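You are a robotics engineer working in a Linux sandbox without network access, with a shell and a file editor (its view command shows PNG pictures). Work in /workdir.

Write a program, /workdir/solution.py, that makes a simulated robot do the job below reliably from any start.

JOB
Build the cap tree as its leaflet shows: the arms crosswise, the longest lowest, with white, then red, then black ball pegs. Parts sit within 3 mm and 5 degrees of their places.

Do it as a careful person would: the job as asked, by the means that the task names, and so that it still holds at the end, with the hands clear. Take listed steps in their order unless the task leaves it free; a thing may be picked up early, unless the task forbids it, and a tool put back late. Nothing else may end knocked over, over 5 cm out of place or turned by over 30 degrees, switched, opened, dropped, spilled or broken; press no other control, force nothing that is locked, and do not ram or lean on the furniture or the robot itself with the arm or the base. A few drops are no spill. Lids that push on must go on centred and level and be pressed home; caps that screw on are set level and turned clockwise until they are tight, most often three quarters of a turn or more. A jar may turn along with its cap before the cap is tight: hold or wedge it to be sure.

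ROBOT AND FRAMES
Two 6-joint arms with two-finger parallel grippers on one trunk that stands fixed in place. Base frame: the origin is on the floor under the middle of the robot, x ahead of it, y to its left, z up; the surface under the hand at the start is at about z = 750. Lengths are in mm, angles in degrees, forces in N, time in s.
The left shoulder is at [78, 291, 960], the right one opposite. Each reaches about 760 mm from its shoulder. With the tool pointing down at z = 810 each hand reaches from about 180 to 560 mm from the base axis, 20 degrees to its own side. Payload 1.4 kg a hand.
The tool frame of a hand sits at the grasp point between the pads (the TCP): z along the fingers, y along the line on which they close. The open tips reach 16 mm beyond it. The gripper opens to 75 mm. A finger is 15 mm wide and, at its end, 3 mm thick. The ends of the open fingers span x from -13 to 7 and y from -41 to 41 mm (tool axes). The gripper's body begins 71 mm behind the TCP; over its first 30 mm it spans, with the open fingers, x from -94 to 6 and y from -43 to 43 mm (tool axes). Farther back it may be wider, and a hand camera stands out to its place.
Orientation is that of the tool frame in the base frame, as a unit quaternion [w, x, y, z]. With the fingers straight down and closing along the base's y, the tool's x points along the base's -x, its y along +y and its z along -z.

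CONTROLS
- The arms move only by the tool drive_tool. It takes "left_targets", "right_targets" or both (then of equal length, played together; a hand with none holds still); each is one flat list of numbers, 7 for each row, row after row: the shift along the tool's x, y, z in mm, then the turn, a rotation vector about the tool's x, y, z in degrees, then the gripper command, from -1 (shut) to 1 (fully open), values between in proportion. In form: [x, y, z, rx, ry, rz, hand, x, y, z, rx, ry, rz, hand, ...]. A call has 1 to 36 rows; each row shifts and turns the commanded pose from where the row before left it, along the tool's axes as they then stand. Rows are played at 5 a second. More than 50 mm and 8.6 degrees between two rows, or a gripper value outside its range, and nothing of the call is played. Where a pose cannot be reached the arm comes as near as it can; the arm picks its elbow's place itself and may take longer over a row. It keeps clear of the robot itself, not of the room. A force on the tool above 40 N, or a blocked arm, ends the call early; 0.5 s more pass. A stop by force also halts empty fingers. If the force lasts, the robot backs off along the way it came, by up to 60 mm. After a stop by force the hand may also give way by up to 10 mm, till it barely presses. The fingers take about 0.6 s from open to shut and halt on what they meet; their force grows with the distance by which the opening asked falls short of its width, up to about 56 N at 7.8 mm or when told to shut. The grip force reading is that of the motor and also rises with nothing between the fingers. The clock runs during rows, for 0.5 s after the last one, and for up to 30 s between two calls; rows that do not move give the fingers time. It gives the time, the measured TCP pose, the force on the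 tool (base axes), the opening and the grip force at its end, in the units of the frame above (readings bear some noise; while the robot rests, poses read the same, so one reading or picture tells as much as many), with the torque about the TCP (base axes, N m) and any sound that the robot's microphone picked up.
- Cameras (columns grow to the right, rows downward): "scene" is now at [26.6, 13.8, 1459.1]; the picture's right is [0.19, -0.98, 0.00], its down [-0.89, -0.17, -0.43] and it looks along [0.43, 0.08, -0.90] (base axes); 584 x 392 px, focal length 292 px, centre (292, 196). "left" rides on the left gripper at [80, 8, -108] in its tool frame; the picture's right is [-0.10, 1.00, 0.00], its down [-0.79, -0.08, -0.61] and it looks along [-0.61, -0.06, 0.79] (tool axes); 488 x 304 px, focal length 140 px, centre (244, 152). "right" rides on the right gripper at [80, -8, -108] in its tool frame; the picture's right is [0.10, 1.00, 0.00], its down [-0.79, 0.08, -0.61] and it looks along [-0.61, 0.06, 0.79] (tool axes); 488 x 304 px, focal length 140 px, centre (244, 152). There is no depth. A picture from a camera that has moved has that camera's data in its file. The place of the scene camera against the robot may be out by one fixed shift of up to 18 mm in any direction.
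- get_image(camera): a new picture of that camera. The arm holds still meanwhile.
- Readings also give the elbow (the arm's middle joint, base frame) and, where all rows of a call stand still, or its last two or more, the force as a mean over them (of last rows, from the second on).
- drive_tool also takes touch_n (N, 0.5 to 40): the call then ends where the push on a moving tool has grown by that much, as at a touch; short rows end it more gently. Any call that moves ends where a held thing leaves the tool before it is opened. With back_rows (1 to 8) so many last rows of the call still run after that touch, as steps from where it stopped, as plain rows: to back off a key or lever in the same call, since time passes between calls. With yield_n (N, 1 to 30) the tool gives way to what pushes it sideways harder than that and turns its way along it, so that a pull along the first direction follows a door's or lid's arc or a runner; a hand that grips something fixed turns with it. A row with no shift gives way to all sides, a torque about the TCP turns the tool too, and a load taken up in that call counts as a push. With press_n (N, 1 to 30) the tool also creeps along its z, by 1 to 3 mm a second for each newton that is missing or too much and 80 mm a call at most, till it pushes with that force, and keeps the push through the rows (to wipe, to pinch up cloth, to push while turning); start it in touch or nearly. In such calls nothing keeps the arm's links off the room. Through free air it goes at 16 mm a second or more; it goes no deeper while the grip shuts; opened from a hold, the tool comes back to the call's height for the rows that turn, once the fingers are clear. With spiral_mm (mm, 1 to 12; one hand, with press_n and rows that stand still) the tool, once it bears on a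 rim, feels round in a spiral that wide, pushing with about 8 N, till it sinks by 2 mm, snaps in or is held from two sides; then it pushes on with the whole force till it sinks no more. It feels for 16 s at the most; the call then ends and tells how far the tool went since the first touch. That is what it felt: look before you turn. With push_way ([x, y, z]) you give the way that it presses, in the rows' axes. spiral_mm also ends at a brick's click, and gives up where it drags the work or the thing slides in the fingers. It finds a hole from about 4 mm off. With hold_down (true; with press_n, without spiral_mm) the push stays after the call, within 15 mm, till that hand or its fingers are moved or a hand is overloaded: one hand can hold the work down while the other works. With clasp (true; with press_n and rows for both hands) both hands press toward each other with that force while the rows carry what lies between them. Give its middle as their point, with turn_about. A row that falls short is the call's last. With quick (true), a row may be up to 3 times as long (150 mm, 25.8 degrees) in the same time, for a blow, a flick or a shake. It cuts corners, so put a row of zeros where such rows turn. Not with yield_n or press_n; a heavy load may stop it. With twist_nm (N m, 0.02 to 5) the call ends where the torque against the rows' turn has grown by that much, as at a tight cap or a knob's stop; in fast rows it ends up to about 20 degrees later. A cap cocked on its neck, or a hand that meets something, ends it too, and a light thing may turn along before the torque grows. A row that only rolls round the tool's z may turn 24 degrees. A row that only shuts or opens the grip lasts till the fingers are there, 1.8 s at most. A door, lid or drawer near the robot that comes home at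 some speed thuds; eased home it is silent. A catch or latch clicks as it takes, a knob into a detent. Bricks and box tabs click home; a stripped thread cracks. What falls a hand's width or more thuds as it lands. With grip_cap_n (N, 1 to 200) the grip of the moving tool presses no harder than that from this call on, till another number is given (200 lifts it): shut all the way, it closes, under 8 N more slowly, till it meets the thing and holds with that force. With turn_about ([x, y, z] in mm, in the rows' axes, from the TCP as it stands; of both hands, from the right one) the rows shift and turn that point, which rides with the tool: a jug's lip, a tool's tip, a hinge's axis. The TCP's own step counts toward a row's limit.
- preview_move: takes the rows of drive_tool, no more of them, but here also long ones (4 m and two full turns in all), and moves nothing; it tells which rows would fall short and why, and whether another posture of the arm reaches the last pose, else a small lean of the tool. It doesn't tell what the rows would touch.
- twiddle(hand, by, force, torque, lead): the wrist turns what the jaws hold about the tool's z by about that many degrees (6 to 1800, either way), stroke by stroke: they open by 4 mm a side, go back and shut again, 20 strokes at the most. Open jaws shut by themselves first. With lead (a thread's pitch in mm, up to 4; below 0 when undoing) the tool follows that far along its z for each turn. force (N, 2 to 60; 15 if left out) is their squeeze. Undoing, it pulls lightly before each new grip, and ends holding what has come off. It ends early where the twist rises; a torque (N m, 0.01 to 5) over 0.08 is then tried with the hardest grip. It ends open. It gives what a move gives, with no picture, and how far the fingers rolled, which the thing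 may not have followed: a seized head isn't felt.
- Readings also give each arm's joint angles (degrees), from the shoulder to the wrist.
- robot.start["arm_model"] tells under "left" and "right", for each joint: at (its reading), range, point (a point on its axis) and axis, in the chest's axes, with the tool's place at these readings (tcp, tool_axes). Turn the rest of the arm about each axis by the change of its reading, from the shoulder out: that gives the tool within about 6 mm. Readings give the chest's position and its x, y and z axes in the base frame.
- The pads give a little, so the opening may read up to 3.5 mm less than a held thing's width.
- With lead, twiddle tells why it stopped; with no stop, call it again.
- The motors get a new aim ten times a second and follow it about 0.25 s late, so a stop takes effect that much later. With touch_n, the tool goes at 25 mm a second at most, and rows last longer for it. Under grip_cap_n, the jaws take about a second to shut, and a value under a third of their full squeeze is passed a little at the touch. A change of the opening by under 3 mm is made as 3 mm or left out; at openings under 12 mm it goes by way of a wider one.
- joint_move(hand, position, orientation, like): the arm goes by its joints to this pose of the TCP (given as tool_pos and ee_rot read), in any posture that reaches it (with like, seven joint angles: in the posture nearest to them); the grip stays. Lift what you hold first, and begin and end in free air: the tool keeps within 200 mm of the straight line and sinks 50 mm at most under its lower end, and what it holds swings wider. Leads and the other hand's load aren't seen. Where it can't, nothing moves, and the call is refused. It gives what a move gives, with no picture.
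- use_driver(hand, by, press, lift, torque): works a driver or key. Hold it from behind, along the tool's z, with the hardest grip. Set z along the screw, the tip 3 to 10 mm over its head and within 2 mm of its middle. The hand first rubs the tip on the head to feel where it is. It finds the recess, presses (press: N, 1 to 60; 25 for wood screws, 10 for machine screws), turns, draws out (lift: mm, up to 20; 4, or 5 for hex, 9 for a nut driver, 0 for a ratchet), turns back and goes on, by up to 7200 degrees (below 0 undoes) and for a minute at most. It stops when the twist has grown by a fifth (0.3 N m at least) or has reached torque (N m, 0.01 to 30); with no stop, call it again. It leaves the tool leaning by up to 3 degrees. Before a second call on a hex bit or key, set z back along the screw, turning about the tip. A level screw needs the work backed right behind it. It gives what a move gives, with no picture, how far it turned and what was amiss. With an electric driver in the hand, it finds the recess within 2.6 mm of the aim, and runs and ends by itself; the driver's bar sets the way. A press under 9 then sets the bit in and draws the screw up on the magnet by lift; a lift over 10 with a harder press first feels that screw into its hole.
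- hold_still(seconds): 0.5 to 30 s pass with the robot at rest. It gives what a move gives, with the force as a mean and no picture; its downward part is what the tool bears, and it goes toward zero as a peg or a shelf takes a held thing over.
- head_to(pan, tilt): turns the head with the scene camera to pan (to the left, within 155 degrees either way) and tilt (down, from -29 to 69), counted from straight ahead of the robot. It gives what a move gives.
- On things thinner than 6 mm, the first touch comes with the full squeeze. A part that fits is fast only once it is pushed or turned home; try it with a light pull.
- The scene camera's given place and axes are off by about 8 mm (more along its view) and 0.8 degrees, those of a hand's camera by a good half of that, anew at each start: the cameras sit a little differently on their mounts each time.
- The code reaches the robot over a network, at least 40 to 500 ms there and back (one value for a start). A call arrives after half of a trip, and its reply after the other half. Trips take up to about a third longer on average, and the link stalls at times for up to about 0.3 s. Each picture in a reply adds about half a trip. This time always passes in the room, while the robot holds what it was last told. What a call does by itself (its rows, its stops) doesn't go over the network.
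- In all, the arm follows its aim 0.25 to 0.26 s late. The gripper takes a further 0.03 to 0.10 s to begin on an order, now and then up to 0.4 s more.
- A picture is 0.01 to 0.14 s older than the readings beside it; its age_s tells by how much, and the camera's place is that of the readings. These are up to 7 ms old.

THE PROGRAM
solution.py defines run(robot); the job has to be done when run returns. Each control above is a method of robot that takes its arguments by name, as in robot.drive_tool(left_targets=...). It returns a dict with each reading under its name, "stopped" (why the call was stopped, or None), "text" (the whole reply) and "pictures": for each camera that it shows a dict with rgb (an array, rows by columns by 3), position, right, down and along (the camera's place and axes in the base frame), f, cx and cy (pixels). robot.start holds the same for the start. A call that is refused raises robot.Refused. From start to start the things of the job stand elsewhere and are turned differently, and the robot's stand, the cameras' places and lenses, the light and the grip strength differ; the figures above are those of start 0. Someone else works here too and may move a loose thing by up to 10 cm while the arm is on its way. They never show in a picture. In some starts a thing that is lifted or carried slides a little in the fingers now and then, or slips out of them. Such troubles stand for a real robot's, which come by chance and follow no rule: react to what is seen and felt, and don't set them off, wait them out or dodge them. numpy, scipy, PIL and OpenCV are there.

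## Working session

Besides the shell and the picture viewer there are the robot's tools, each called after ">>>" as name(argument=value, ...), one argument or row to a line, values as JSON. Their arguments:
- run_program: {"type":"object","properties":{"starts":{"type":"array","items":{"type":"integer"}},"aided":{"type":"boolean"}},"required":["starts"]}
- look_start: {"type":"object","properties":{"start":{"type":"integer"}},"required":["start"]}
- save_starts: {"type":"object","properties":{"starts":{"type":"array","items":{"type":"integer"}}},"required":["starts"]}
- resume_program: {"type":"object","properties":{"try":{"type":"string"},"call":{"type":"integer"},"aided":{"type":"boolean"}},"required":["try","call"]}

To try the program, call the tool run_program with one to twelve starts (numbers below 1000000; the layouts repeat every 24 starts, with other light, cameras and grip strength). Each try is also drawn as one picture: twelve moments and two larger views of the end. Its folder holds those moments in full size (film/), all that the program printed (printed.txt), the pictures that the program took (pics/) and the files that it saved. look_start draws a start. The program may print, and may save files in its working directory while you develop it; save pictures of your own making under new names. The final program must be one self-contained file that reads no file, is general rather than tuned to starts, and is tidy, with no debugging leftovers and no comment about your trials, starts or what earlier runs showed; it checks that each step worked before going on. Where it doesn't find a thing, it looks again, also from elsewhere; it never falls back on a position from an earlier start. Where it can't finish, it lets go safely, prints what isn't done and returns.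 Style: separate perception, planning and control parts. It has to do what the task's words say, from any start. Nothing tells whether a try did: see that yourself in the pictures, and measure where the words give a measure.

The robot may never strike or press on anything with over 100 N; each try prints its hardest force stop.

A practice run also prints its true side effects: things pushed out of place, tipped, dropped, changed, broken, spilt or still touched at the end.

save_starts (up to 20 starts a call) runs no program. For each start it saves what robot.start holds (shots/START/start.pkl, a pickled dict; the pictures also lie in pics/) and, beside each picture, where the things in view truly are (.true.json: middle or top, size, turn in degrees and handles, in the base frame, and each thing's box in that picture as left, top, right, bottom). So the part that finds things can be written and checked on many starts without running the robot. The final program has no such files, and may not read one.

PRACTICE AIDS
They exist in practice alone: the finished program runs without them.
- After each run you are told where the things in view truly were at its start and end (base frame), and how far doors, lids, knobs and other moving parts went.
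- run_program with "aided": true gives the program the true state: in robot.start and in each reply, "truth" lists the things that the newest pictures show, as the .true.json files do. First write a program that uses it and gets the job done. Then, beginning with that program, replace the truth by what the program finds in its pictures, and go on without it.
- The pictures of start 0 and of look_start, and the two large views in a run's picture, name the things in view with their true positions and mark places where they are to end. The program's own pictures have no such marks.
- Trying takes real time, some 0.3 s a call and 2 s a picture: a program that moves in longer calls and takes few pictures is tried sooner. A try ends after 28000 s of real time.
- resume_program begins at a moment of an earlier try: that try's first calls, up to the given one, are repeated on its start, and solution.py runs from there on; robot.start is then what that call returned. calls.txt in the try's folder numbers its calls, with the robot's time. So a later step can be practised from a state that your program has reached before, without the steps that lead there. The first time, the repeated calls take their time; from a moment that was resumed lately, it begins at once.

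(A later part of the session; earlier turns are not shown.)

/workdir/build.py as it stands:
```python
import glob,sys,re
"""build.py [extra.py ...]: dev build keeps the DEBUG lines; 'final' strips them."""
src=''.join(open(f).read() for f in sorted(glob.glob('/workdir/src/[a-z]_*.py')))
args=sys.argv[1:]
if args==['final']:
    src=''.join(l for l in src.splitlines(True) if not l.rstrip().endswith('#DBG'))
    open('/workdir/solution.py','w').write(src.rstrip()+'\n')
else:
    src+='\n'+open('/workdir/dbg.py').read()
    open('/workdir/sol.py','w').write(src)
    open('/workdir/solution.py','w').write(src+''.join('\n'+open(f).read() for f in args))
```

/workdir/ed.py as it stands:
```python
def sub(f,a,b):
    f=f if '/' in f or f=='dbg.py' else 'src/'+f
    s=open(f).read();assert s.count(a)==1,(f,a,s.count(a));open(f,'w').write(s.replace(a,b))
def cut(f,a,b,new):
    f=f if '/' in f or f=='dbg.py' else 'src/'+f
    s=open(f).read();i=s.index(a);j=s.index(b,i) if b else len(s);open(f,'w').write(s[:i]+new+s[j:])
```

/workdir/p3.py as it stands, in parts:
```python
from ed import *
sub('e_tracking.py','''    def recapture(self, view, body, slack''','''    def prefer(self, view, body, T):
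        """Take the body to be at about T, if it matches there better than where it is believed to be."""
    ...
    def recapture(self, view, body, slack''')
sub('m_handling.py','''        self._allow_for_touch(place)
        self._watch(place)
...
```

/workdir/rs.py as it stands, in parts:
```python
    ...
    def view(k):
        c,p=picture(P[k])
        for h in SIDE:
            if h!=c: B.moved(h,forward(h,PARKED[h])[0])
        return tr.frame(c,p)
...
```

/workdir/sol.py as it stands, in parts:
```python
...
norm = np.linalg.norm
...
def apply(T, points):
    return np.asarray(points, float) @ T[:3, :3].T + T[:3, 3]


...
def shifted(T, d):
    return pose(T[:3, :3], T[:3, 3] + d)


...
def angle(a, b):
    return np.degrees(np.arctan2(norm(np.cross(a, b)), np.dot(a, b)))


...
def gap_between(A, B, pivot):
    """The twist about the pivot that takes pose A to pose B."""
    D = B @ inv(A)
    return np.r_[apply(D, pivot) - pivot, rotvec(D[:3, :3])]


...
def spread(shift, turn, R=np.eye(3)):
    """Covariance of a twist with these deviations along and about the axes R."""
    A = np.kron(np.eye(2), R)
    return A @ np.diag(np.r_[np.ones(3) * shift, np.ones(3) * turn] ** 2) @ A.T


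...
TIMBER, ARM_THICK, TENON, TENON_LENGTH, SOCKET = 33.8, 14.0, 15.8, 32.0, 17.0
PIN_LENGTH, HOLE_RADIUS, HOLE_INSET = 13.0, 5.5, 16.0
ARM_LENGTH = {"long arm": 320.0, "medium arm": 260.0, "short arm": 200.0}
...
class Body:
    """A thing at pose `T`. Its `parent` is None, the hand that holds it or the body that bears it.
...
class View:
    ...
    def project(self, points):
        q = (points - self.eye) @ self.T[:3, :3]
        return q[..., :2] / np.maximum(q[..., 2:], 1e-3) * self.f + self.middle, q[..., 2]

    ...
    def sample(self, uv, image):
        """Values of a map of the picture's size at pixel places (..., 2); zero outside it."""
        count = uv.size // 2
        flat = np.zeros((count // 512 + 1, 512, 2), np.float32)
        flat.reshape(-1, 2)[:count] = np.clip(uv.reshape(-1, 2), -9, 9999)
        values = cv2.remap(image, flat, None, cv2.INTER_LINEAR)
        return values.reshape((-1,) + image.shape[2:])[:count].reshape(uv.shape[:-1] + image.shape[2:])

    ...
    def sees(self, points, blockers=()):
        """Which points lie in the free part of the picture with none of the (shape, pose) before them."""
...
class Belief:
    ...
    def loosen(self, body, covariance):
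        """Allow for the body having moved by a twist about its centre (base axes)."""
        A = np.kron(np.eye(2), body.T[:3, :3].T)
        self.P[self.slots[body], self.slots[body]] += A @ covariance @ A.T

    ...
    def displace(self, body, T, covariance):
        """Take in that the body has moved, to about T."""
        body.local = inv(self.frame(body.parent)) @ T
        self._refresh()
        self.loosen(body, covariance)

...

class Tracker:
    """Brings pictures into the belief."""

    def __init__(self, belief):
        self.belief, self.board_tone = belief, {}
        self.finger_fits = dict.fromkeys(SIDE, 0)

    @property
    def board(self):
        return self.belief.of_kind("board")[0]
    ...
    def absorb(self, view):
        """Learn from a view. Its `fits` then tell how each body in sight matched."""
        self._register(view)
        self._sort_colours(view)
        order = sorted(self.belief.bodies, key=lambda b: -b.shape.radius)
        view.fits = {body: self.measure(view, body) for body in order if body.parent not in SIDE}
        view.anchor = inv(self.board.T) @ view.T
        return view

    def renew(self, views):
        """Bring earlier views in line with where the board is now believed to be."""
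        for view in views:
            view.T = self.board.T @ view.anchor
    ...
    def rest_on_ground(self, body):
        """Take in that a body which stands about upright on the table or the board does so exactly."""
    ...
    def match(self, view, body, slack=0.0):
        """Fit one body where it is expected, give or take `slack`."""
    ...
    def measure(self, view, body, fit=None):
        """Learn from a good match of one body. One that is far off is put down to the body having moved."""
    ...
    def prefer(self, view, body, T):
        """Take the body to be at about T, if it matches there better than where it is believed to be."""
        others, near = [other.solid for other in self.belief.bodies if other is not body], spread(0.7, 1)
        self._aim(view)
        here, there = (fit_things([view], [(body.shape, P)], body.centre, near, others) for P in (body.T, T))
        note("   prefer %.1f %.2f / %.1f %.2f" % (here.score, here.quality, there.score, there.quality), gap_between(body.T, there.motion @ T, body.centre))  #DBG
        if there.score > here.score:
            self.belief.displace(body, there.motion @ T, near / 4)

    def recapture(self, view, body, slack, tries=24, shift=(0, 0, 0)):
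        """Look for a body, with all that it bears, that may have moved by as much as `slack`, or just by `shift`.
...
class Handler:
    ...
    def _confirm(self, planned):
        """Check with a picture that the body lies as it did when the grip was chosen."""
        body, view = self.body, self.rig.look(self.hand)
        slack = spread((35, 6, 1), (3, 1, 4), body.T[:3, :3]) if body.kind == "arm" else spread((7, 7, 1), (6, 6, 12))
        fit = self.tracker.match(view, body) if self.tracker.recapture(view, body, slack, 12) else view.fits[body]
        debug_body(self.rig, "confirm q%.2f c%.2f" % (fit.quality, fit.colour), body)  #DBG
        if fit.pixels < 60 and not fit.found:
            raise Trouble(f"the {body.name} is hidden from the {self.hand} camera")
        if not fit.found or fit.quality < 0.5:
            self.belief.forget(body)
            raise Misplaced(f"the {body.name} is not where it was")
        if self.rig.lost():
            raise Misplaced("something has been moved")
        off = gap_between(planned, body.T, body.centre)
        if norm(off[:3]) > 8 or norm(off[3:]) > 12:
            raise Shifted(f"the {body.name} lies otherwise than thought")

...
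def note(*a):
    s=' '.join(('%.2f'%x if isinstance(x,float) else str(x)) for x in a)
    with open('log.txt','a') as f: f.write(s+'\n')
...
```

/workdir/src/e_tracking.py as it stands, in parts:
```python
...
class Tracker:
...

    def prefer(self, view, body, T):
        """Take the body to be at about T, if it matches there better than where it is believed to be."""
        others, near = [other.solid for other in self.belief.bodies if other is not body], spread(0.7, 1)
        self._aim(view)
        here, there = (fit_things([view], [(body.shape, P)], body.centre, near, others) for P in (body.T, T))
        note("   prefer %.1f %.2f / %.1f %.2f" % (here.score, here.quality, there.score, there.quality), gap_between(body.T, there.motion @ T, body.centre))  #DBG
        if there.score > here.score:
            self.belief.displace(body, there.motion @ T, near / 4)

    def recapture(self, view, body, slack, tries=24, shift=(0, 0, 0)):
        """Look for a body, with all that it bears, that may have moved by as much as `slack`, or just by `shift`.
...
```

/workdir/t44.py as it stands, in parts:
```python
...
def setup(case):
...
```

View /workdir/tmp_m.png

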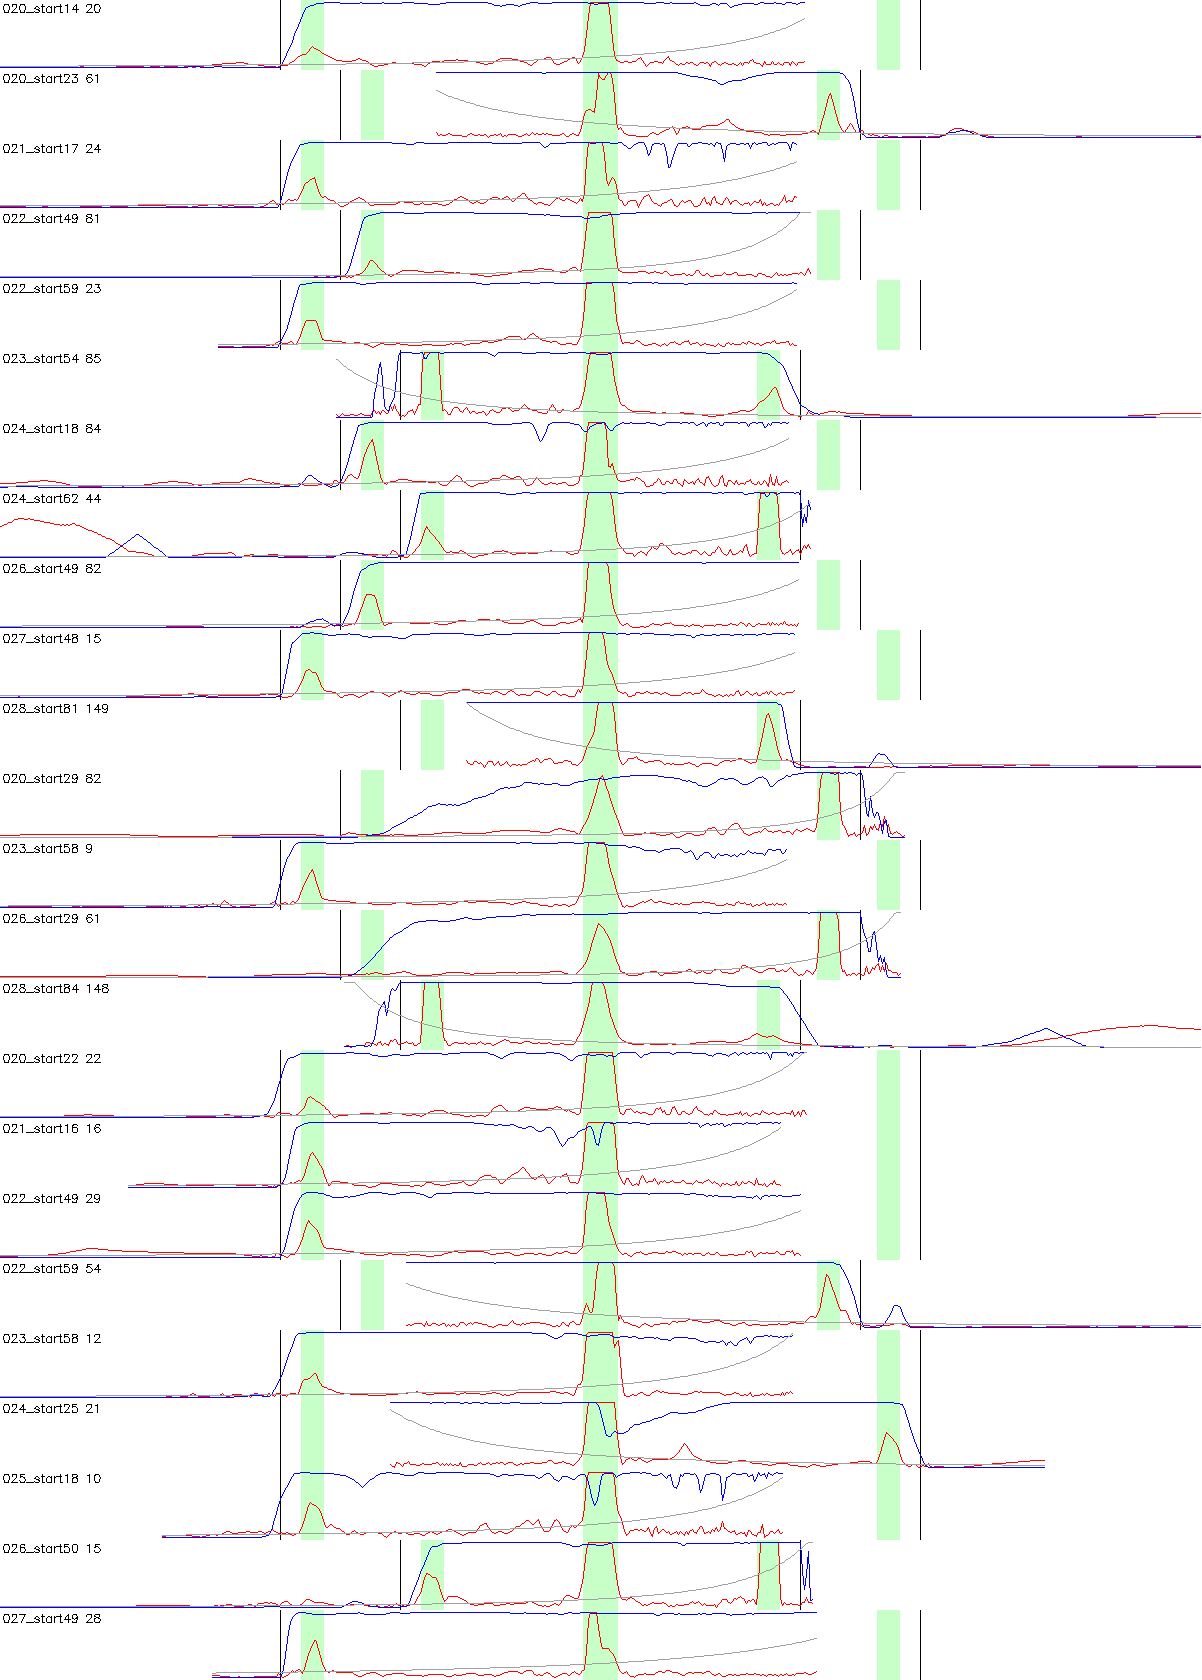

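```bash
cd /workdir && cat > t47.py <<'E'
from t46 import *
def holes_seen(view, body, blockers,A=0.25):
    x, half = np.arange(-300.0, 301), ARM_LENGTH[body.name] / 2
    points = apply(body.T, np.array(list(product(x, (-12.5, 0, 12.5), [ARM_THICK]))))
    uv = view.project(points)[0].reshape(-1, 3, 2)
    weight = np.minimum(norm(np.gradient(uv[:, 1], axis=0), axis=1), 1) * view.sees(points, blockers).reshape(-1, 3).all(1)
    tones, wood = view.sample(uv, view.tones), view.sample(uv[:, ::2], view.shares["walnut"]).mean(1)
    hole = np.minimum(norm((tones[:, ::2] - tones[:, 1:2]) * [1, 2, 2], axis=2).min(1), 0.8)
    shifts = np.arange(-130, 131)
    along = np.abs(x - shifts[:, None])
    holes = (along < SOCKET / 2) | (np.abs(along - half + HOLE_INSET) < HOLE_RADIUS)
    scores = holes @ (weight * (hole - 0.3)) + A * (along < half) @ (weight * (wood - 0.5))
    return shifts,scores
if __name__=='__main__':
  for A in (0.1,0.2,0.3):
    R=[]
    for run,n,v,name,T,others in D:
        b=Body(name,T);s,sc=holes_seen(v,b,[Body(*o).solid for o in others],A);k=sc.argmax();far=abs(s-s[k])>=8
        R.append((s[k],sc[k]-sc[130],sc[k]-sc[far].max(),s[far][sc[far].argmax()]))
        if A==0.2 and (abs(s[k])>3 or R[-1][2]<1): print(run,n,name,np.round(R[-1],1))
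    R=np.array(R);print(A,np.percentile(abs(R[:,0]),[50,90,99]),np.percentile(R[:,1],[50,90,99,100]),np.percentile(R[:,2],[0,1,5,10,50]))
E
python3 t47.py
```

```text
0.1 [0.  1.  3.3] [ 0.   0.1  0.9 11.3] [0.1 1.  1.4 1.6 2.5]
020_start23 68 medium arm [  10.    11.3    8.9 -107. ]
028_start83 12 short arm [ -1.   0.   0. -40.]
023_start65 58 medium arm [ -2.    0.1   0.8 -10. ]
020_start23 69 medium arm [  12.     9.7    1.7 -104. ]
022_start67 18 long arm [130.    1.9   0.2  -5. ]
0.2 [0.  1.  5.4] [ 0.   0.1  1.  11.3] [0.  1.1 1.7 1.9 3. ]
0.3 [ 0.   1.  10.9] [ 0.   0.1  1.7 11.4] [0.  1.2 1.8 2.1 3.2]
```

```bash
cd /workdir && cp -r src old/src_ctx12 && python3 - <<'E'
from ed import *
sub('e_tracking.py','''class Tracker:
    """Brings pictures''','''def lengthwise_error(view, bar, blockers):
    """How far along its length an arm lies from where it is believed to; zero unless that is plain.

    Its long edges look the same wherever it lies along them, so this goes by its holes and ends.
    """
    x, shifts, half = np.arange(-300, 301), np.arange(-130, 131), ARM_LENGTH[bar.name] / 2
    points = apply(bar.T, np.array(list(product(x, (-12.5, 0, 12.5), [ARM_THICK]))))
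    uv, seen = view.project(points)[0].reshape(-1, 3, 2), view.sees(points, blockers).reshape(-1, 3).all(1)
    weight = seen * np.minimum(norm(np.gradient(uv[:, 1], axis=0), axis=1), 1)
    tones, wood = view.sample(uv, view.tones), view.sample(uv[:, ::2], view.shares[bar.colour]).mean(1)
    hole = np.minimum(norm((tones[:, ::2] - tones[:, 1:2]) * [1, 2, 2], axis=2).min(1), 0.8)
    along = np.abs(x - shifts[:, None])
    holes = (along < SOCKET / 2) | (np.abs(along - half + HOLE_INSET) < HOLE_RADIUS)
    scores = holes @ (weight * (hole - 0.3)) + 0.12 * (along < half) @ (weight * (wood - 0.5))
    note("   lengthwise", shifts[scores.argmax()], scores.max() - scores[shifts == 0][0])  #DBG
    return shifts[scores.argmax()] if scores.max() > scores[np.abs(shifts) < 3].max() + 1 else 0


class Tracker:
    """Brings pictures''')
sub('e_tracking.py','''        """Take the body to be at about T, if it matches there better than where it is believed to be."""''','''        """Take the body to be at about T, if it matches there better than where it is believed to be. Says if so."""''')
sub('e_tracking.py','''            self.belief.displace(body, there.motion @ T, near / 4)
''','''            self.belief.displace(body, there.motion @ T, near / 4)
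        return there.score > here.score
''')
sub('e_tracking.py','''            self.measure(view, body)
        return moved''','''            self.measure(view, body)
        slid = body.kind == "arm" and lengthwise_error(view, body, others)
        if slid and self.prefer(view, body, shifted(body.T, slid * body.T[:3, 0])):
            belief.loosen(body, spread((3, 1, 0.5), 0.5, body.T[:3, :3]))
            self.measure(view, body)
            return True
        return moved''')
sub('m_handling.py','''        slack = spread((35, 6, 1), (3, 1, 4), body.T[:3, :3]) if body.kind == "arm" else spread((7, 7, 1), (6, 6, 12))
        fit = self.tracker.match(view, body) if self.tracker.recapture(view, body, slack, 12) else view.fits[body]
''','''        slack = spread((12, 8, 0.5), (0.4, 0.7, 4), body.T[:3, :3])
        fit = view.fits[body]
        if self.tracker.recapture(view, body, slack if body.kind == "arm" else spread((7, 7, 1), (6, 6, 12)), 12):
            if body.kind == "arm":
                self.belief.loosen(body, spread(2, 2))
                self.tracker.rest_on_ground(body)
            fit = self.tracker.measure(view, body)
''')
E
python3 build.py && cat > t48.py <<'E'
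"""confirm on real pictures of moved arms"""
from t44 import *
import sol
for case in cases:
    run,n,cam,name,c,err,entry=case
    if (run[5:],n) not in [('028_start75',9),('028_start75',10),('028_start75',11),('028_start81',9),('028_start81',10),('028_start81',11),('028_start84',26),('028_start84',27),('028_start85',18),('028_start85',19)] and not (run[5:] in('022_start60','022_start67','023_start58') and name=='long arm'): continue
    B,tr,v,b=setup(case);T0=b.T;sol.note=lambda *a:print('     ',*a)
    slack = spread((12, 8, 0.5), (0.4, 0.7, 4), b.T[:3, :3])
    if tr.recapture(v,b,slack,12):
        B.loosen(b,spread(2,2));tr.rest_on_ground(b)
    f=tr.measure(v,b)
    print(run[5:],n,'moved',gap_between(T0,b.T,b.centre),'q%.2f'%f.quality,'now',b.centre,'true',None if err is None else c-err[:3],'tilt %.1f'%angle(b.axis,Z))
E
python3 t48.py
```

```text
         recapture long arm here 25.6 0.67 best 27.4 0.68 c0.80 [ 4.  -0.2 -0.5  0.3 -0.5 -0. ] False
         lengthwise 30 6.281508046014895
         prefer 26.8 0.68 / 44.2 0.79 [-29.9   0.7  -0.7   1.2  -0.   -0. ]
022_start60 29 moved [-30.2   1.1  -0.2   0.    0.3  -0.1] q0.77 now [482.9 264.4 765. ] true [481.9 261.8 765. ] tilt 0.1
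         recapture long arm here 15.9 0.61 best 23.6 0.70 c0.97 [-11.3   0.   -1.2  -0.1   0.2  -0. ] True
         lengthwise 17 5.22097398955399
         prefer 26.9 0.71 / 31.6 0.75 [-16.8   0.4  -0.3   0.   -0.3   0. ]
022_start60 30 moved [-29.1   1.2  -0.2   0.    0.3   0. ] q0.75 now [483.4 264.3 764.9] true [481.8 261.4 765. ] tilt 0.1
         recapture long arm here 18.8 0.64 best 23.2 0.71 c0.97 [-14.   -0.2  -0.3  -0.8  -0.   -0. ] False
         lengthwise 31 5.393676526838668
         prefer 20.0 0.65 / 32.6 0.77 [-30.7   0.3  -0.7   0.1   0.1   0. ]
022_start60 31 moved [-30.8   0.8  -0.5   0.    0.4  -0. ] q0.78 now [484.7 264.7 765. ] true [482.  261.1 765. ] tilt 0.0
         recapture long arm here 27.3 0.73 best 27.1 0.73 c0.51 [-0.1  1.3  0.   0.   0.   0.3] False
         lengthwise -1 0.20353475246048003
022_start67 15 moved [-0.3 -0.   0.1  0.   0.   0.1] q0.73 now [272.6  57.7 760. ] true [276.6  53.6 765. ] tilt 0.4
         recapture long arm here 29.5 0.79 best 29.4 0.79 c0.46 [-0.1 -1.   0.4  0.1  0.   0.2] False
         lengthwise 0 0.0
022_start67 16 moved [-0.4 -0.   0.1  0.  -0.   0.1] q0.79 now [274.9  57.5 759.5] true [273.3  54.  765. ] tilt 0.3
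         recapture long arm here 26.2 0.71 best 25.6 0.70 c0.52 [ 0.1  0.9 -0.1 -0.2 -0.   0.2] False
         lengthwise -1 0.3150184923444783
022_start67 17 moved [-0.  0.  0. -0. -0.  0.] q0.71 now [275.   57.6 759.5] true [273.2  53.4 765. ] tilt 0.2
         recapture long arm here 21.1 0.64 best 28.9 0.75 c0.49 [0.1 3.7 1.1 0.6 0.1 0.1] True
         lengthwise 0 0.0
022_start67 18 moved [-0.6 -1.7  5.4 -0.1  0.1  0.4] q0.81 now [274.6  56.9 764.8] true [273.   53.5 765. ] tilt 0.1
         recapture long arm here 37.2 0.86 best 37.7 0.87 c0.93 [ 2.1  0.1 -1.8 -0.  -0.4 -0. ] False
         lengthwise -1 0.012666880148511694
023_start58 9 moved [ 0.3  1.  -0.2  0.  -0.1  0. ] q0.86 now [413.1 172.8 763.8] true [414.8 171.4 765. ] tilt 0.2
         recapture long arm here 39.9 0.89 best 40.5 0.89 c0.90 [ 2.  -0.1 -1.   0.   0.   0. ] False
         lengthwise 0 0.0
023_start58 10 moved [ 0.4  0.6 -0.1  0.   0.   0.1] q0.89 now [409.8 166.9 764.4] true [416.2 173.7 765. ] tilt 0.1
         recapture long arm here 37.3 0.86 best 37.9 0.87 c0.93 [ 2.2 -0.  -1.6  0.  -0.4  0. ] False
         lengthwise -1 0.025389132907456258
023_start58 11 moved [ 0.3  0.8 -0.2  0.  -0.1  0. ] q0.86 now [413.1 172.3 763.9] true [417.3 174.7 765. ] tilt 0.3
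         recapture long arm here 39.4 0.88 best 40.7 0.90 c0.91 [ 2.3 -0.  -1.1 -0.   0.   0.1] False
         lengthwise 1 0.15390671188316496
023_start58 12 moved [ 0.5  0.6 -0.1  0.   0.   0.1] q0.88 now [410.7 166.9 764.4] true [417.6 176.  765. ] tilt 0.1
         recapture long arm here -28.0 0.18 best 16.6 0.58 c0.97 [ -1.5 -13.6  -1.3  -0.2  -1.3  -0.4] True
         lengthwise 35 4.161340352641835
         prefer 21.9 0.61 / 24.7 0.65 [35.2 -2.   0.5  0.1  1.3 -0.1]
028_start75 9 moved [ 37.  -16.1  -0.4   0.2   0.   -0.5] q0.63 now [563.4 268.4 764.6] true None tilt 0.1
         recapture long arm here -17.4 0.26 best 27.0 0.65 c0.97 [-20.2 -13.2   1.4  -0.5   0.8  -0.3] True
         lengthwise 54 9.772804589480675
         prefer 32.1 0.67 / 45.8 0.75 [54.5 -3.  -0.9 -0.8  0.2 -0. ]
028_start75 10 moved [ 34.8 -16.2  -0.1   0.1   0.1  -0.2] q0.74 now [560.7 268.5 765. ] true None tilt 0.2
         recapture long arm here -28.4 0.15 best 31.2 0.69 c0.96 [-20.5 -13.2   0.6  -0.2   0.7  -0.1] True
         lengthwise 55 8.242522359253892
         prefer 34.1 0.70 / 49.3 0.78 [55.  -2.9 -0.1 -0.3 -0.3 -0. ]
028_start75 11 moved [ 34.9 -16.2  -0.2   0.1   0.2  -0.1] q0.78 now [560.6 268.5 765. ] true None tilt 0.1
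         recapture long arm here -11.4 0.32 best 11.3 0.59 c0.98 [10.3  6.8 -2.7 -0.7 -1.7 -0.5] True
         lengthwise -15 4.480604577978936
         prefer 26.9 0.68 / 27.6 0.69 [15.5 -0.3  0.6 -0.1  0.1  0. ]
028_start81 9 moved [34.5  7.1 -0.6 -0.  -0.1 -0.4] q0.71 now [408.1 396.3 764.4] true [403.7 394.1 765. ] tilt 0.3
         recapture long arm here -16.4 0.30 best 14.1 0.64 c0.97 [15.3  6.3 -2.  -0.6 -2.2 -0.4] True
         lengthwise -16 6.604889978597728
         prefer 25.1 0.68 / 31.0 0.75 [16.7 -0.3 -0.2 -0.1  1.8  0. ]
028_start81 10 moved [34.3  7.6 -0.8 -0.  -0.1 -0.4] q0.75 now [407.5 398.9 764.3] true [403.7 393.5 765. ] tilt 0.2
         recapture long arm here -27.5 0.18 best 21.5 0.79 c0.96 [34.2  6.3 -2.2  0.1 -0.4 -0.1] True
         lengthwise 0 0.0
028_start81 11 moved [36.3  9.  -0.8 -0.  -0.1 -0.2] q0.79 now [410.3 398.1 764.2] true [406.3 393.8 765. ] tilt 0.3
         recapture long arm here -29.7 0.16 best 24.8 0.72 c0.97 [  1.8 -14.9  -2.7  -0.1  -1.3  -0.1] True
         lengthwise -26 6.2548397625531615
         prefer 29.9 0.73 / 39.3 0.84 [26.5 -0.3  0.2  0.2  0.6 -0.1]
028_start84 26 moved [ 28.2 -12.2  -1.1   0.   -0.    0. ] q0.83 now [528.4 259.1 764.7] true None tilt 0.2
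         recapture long arm here -33.2 0.14 best 15.7 0.59 c0.92 [-13.1 -14.2  -1.    0.3   1.   -0. ] True
         lengthwise -44 8.381071667816723
         prefer 24.2 0.62 / 46.0 0.77 [44.7 -0.5  0.5 -0.1 -1.  -0.2]
028_start84 27 moved [ 27.5 -15.2  -0.9   0.    0.   -0.2] q0.75 now [526.6 257.4 765.1] true None tilt 0.1
         recapture long arm here 26.7 0.73 best 31.1 0.77 c0.87 [-7.7 -0.2 -0.8 -0.  -0.3 -0.1] False
         lengthwise 25 8.016668129975763
         prefer 27.1 0.73 / 38.6 0.84 [-25.   -0.5  -0.8   0.   -0.5  -0. ]
028_start85 18 moved [-25.3   0.2   0.3   0.1  -0.1  -0. ] q0.84 now [435.3 375.5 764.6] true [438.4 369.8 765. ] tilt 0.1
         recapture long arm here 22.4 0.68 best 30.5 0.77 c0.95 [-8.5 -0.2 -0.8 -0.1  0.7 -0.1] True
         lengthwise 17 8.31667579260244
         prefer 31.8 0.76 / 39.4 0.84 [-17.4  -0.3   0.    0.   -0.6   0. ]
028_start85 19 moved [-26.4   0.3   0.2   0.1   0.2  -0.1] q0.84 now [433.7 376.  764.6] true [438.2 366.1 765. ] tilt 0.1
```

```bash
cd /workdir && python3 - <<'E'
from ed import *
sub('e_tracking.py','''    """How far along its length an arm lies from where it is believed to; zero unless that is plain.
''','''    """How far along its length an arm lies from where it is believed to, and how plain that is.
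''')
sub('e_tracking.py','''    return shifts[scores.argmax()] if scores.max() > scores[np.abs(shifts) < 3].max() + 1 else 0
''','''    return shifts[scores.argmax()], scores.max() - scores[np.abs(shifts) < 3].max()
''')
sub('e_tracking.py','''    def prefer(self, view, body, T):''','''    def prefer(self, view, body, T, head_start=0.0):''')
sub('e_tracking.py','''        if there.score > here.score:
            self.belief.displace(body, there.motion @ T, near / 4)
        return there.score > here.score
''','''        better = there.score + head_start > here.score
        if better:
            self.belief.displace(body, there.motion @ T, near / 4)
        return better
''')
sub('e_tracking.py','''        slid = body.kind == "arm" and lengthwise_error(view, body, others)
        if slid and self.prefer(view, body, shifted(body.T, slid * body.T[:3, 0])):
''','''        slid, evidence = lengthwise_error(view, body, others) if body.kind == "arm" else (0, 0)
        if evidence > 1 and self.prefer(view, body, shifted(body.T, slid * body.T[:3, 0]), evidence):
''')
E
python3 build.py && python3 t48.py | grep moved | cut -c1-120
```

```text
022_start60 29 moved [-30.2   1.1  -0.2   0.    0.3  -0.1] q0.77 now [482.9 264.4 765. ] true [481.9 261.8 765. ] tilt 0
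022_start60 30 moved [-29.1   1.2  -0.2   0.    0.3   0. ] q0.75 now [483.4 264.3 764.9] true [481.8 261.4 765. ] tilt 0
022_start60 31 moved [-30.8   0.8  -0.5   0.    0.4  -0. ] q0.78 now [484.7 264.7 765. ] true [482.  261.1 765. ] tilt 0
022_start67 15 moved [-0.3 -0.   0.1  0.   0.   0.1] q0.73 now [272.6  57.7 760. ] true [276.6  53.6 765. ] tilt 0.4
022_start67 16 moved [-0.4 -0.   0.1  0.  -0.   0.1] q0.79 now [274.9  57.5 759.5] true [273.3  54.  765. ] tilt 0.3
022_start67 17 moved [-0.  0.  0. -0. -0.  0.] q0.71 now [275.   57.6 759.5] true [273.2  53.4 765. ] tilt 0.2
022_start67 18 moved [-0.6 -1.7  5.4 -0.1  0.1  0.4] q0.81 now [274.6  56.9 764.8] true [273.   53.5 765. ] tilt 0.1
023_start58 9 moved [ 0.3  1.  -0.2  0.  -0.1  0. ] q0.86 now [413.1 172.8 763.8] true [414.8 171.4 765. ] tilt 0.2
023_start58 10 moved [ 0.4  0.6 -0.1  0.   0.   0.1] q0.89 now [409.8 166.9 764.4] true [416.2 173.7 765. ] tilt 0.1
023_start58 11 moved [ 0.3  0.8 -0.2  0.  -0.1  0. ] q0.86 now [413.1 172.3 763.9] true [417.3 174.7 765. ] tilt 0.3
023_start58 12 moved [ 0.5  0.6 -0.1  0.   0.   0.1] q0.88 now [410.7 166.9 764.4] true [417.6 176.  765. ] tilt 0.1
028_start75 9 moved [ 37.  -16.1  -0.4   0.2   0.   -0.5] q0.63 now [563.4 268.4 764.6] true None tilt 0.1
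028_start75 10 moved [ 34.8 -16.2  -0.1   0.1   0.1  -0.2] q0.74 now [560.7 268.5 765. ] true None tilt 0.2
028_start75 11 moved [ 34.9 -16.2  -0.2   0.1   0.2  -0.1] q0.78 now [560.6 268.5 765. ] true None tilt 0.1
028_start81 9 moved [34.5  7.1 -0.6 -0.  -0.1 -0.4] q0.71 now [408.1 396.3 764.4] true [403.7 394.1 765. ] tilt 0.3
028_start81 10 moved [34.3  7.6 -0.8 -0.  -0.1 -0.4] q0.75 now [407.5 398.9 764.3] true [403.7 393.5 765. ] tilt 0.2
028_start81 11 moved [36.3  9.  -0.8 -0.  -0.1 -0.2] q0.79 now [410.3 398.1 764.2] true [406.3 393.8 765. ] tilt 0.3
028_start84 26 moved [ 28.2 -12.2  -1.1   0.   -0.    0. ] q0.83 now [528.4 259.1 764.7] true None tilt 0.2
028_start84 27 moved [ 27.5 -15.2  -0.9   0.    0.   -0.2] q0.75 now [526.6 257.4 765.1] true None tilt 0.1
028_start85 18 moved [-25.3   0.2   0.3   0.1  -0.1  -0. ] q0.84 now [435.3 375.5 764.6] true [438.4 369.8 765. ] tilt 0
028_start85 19 moved [-26.4   0.3   0.2   0.1   0.2  -0.1] q0.84 now [433.7 376.  764.6] true [438.2 366.1 765. ] tilt 0
```

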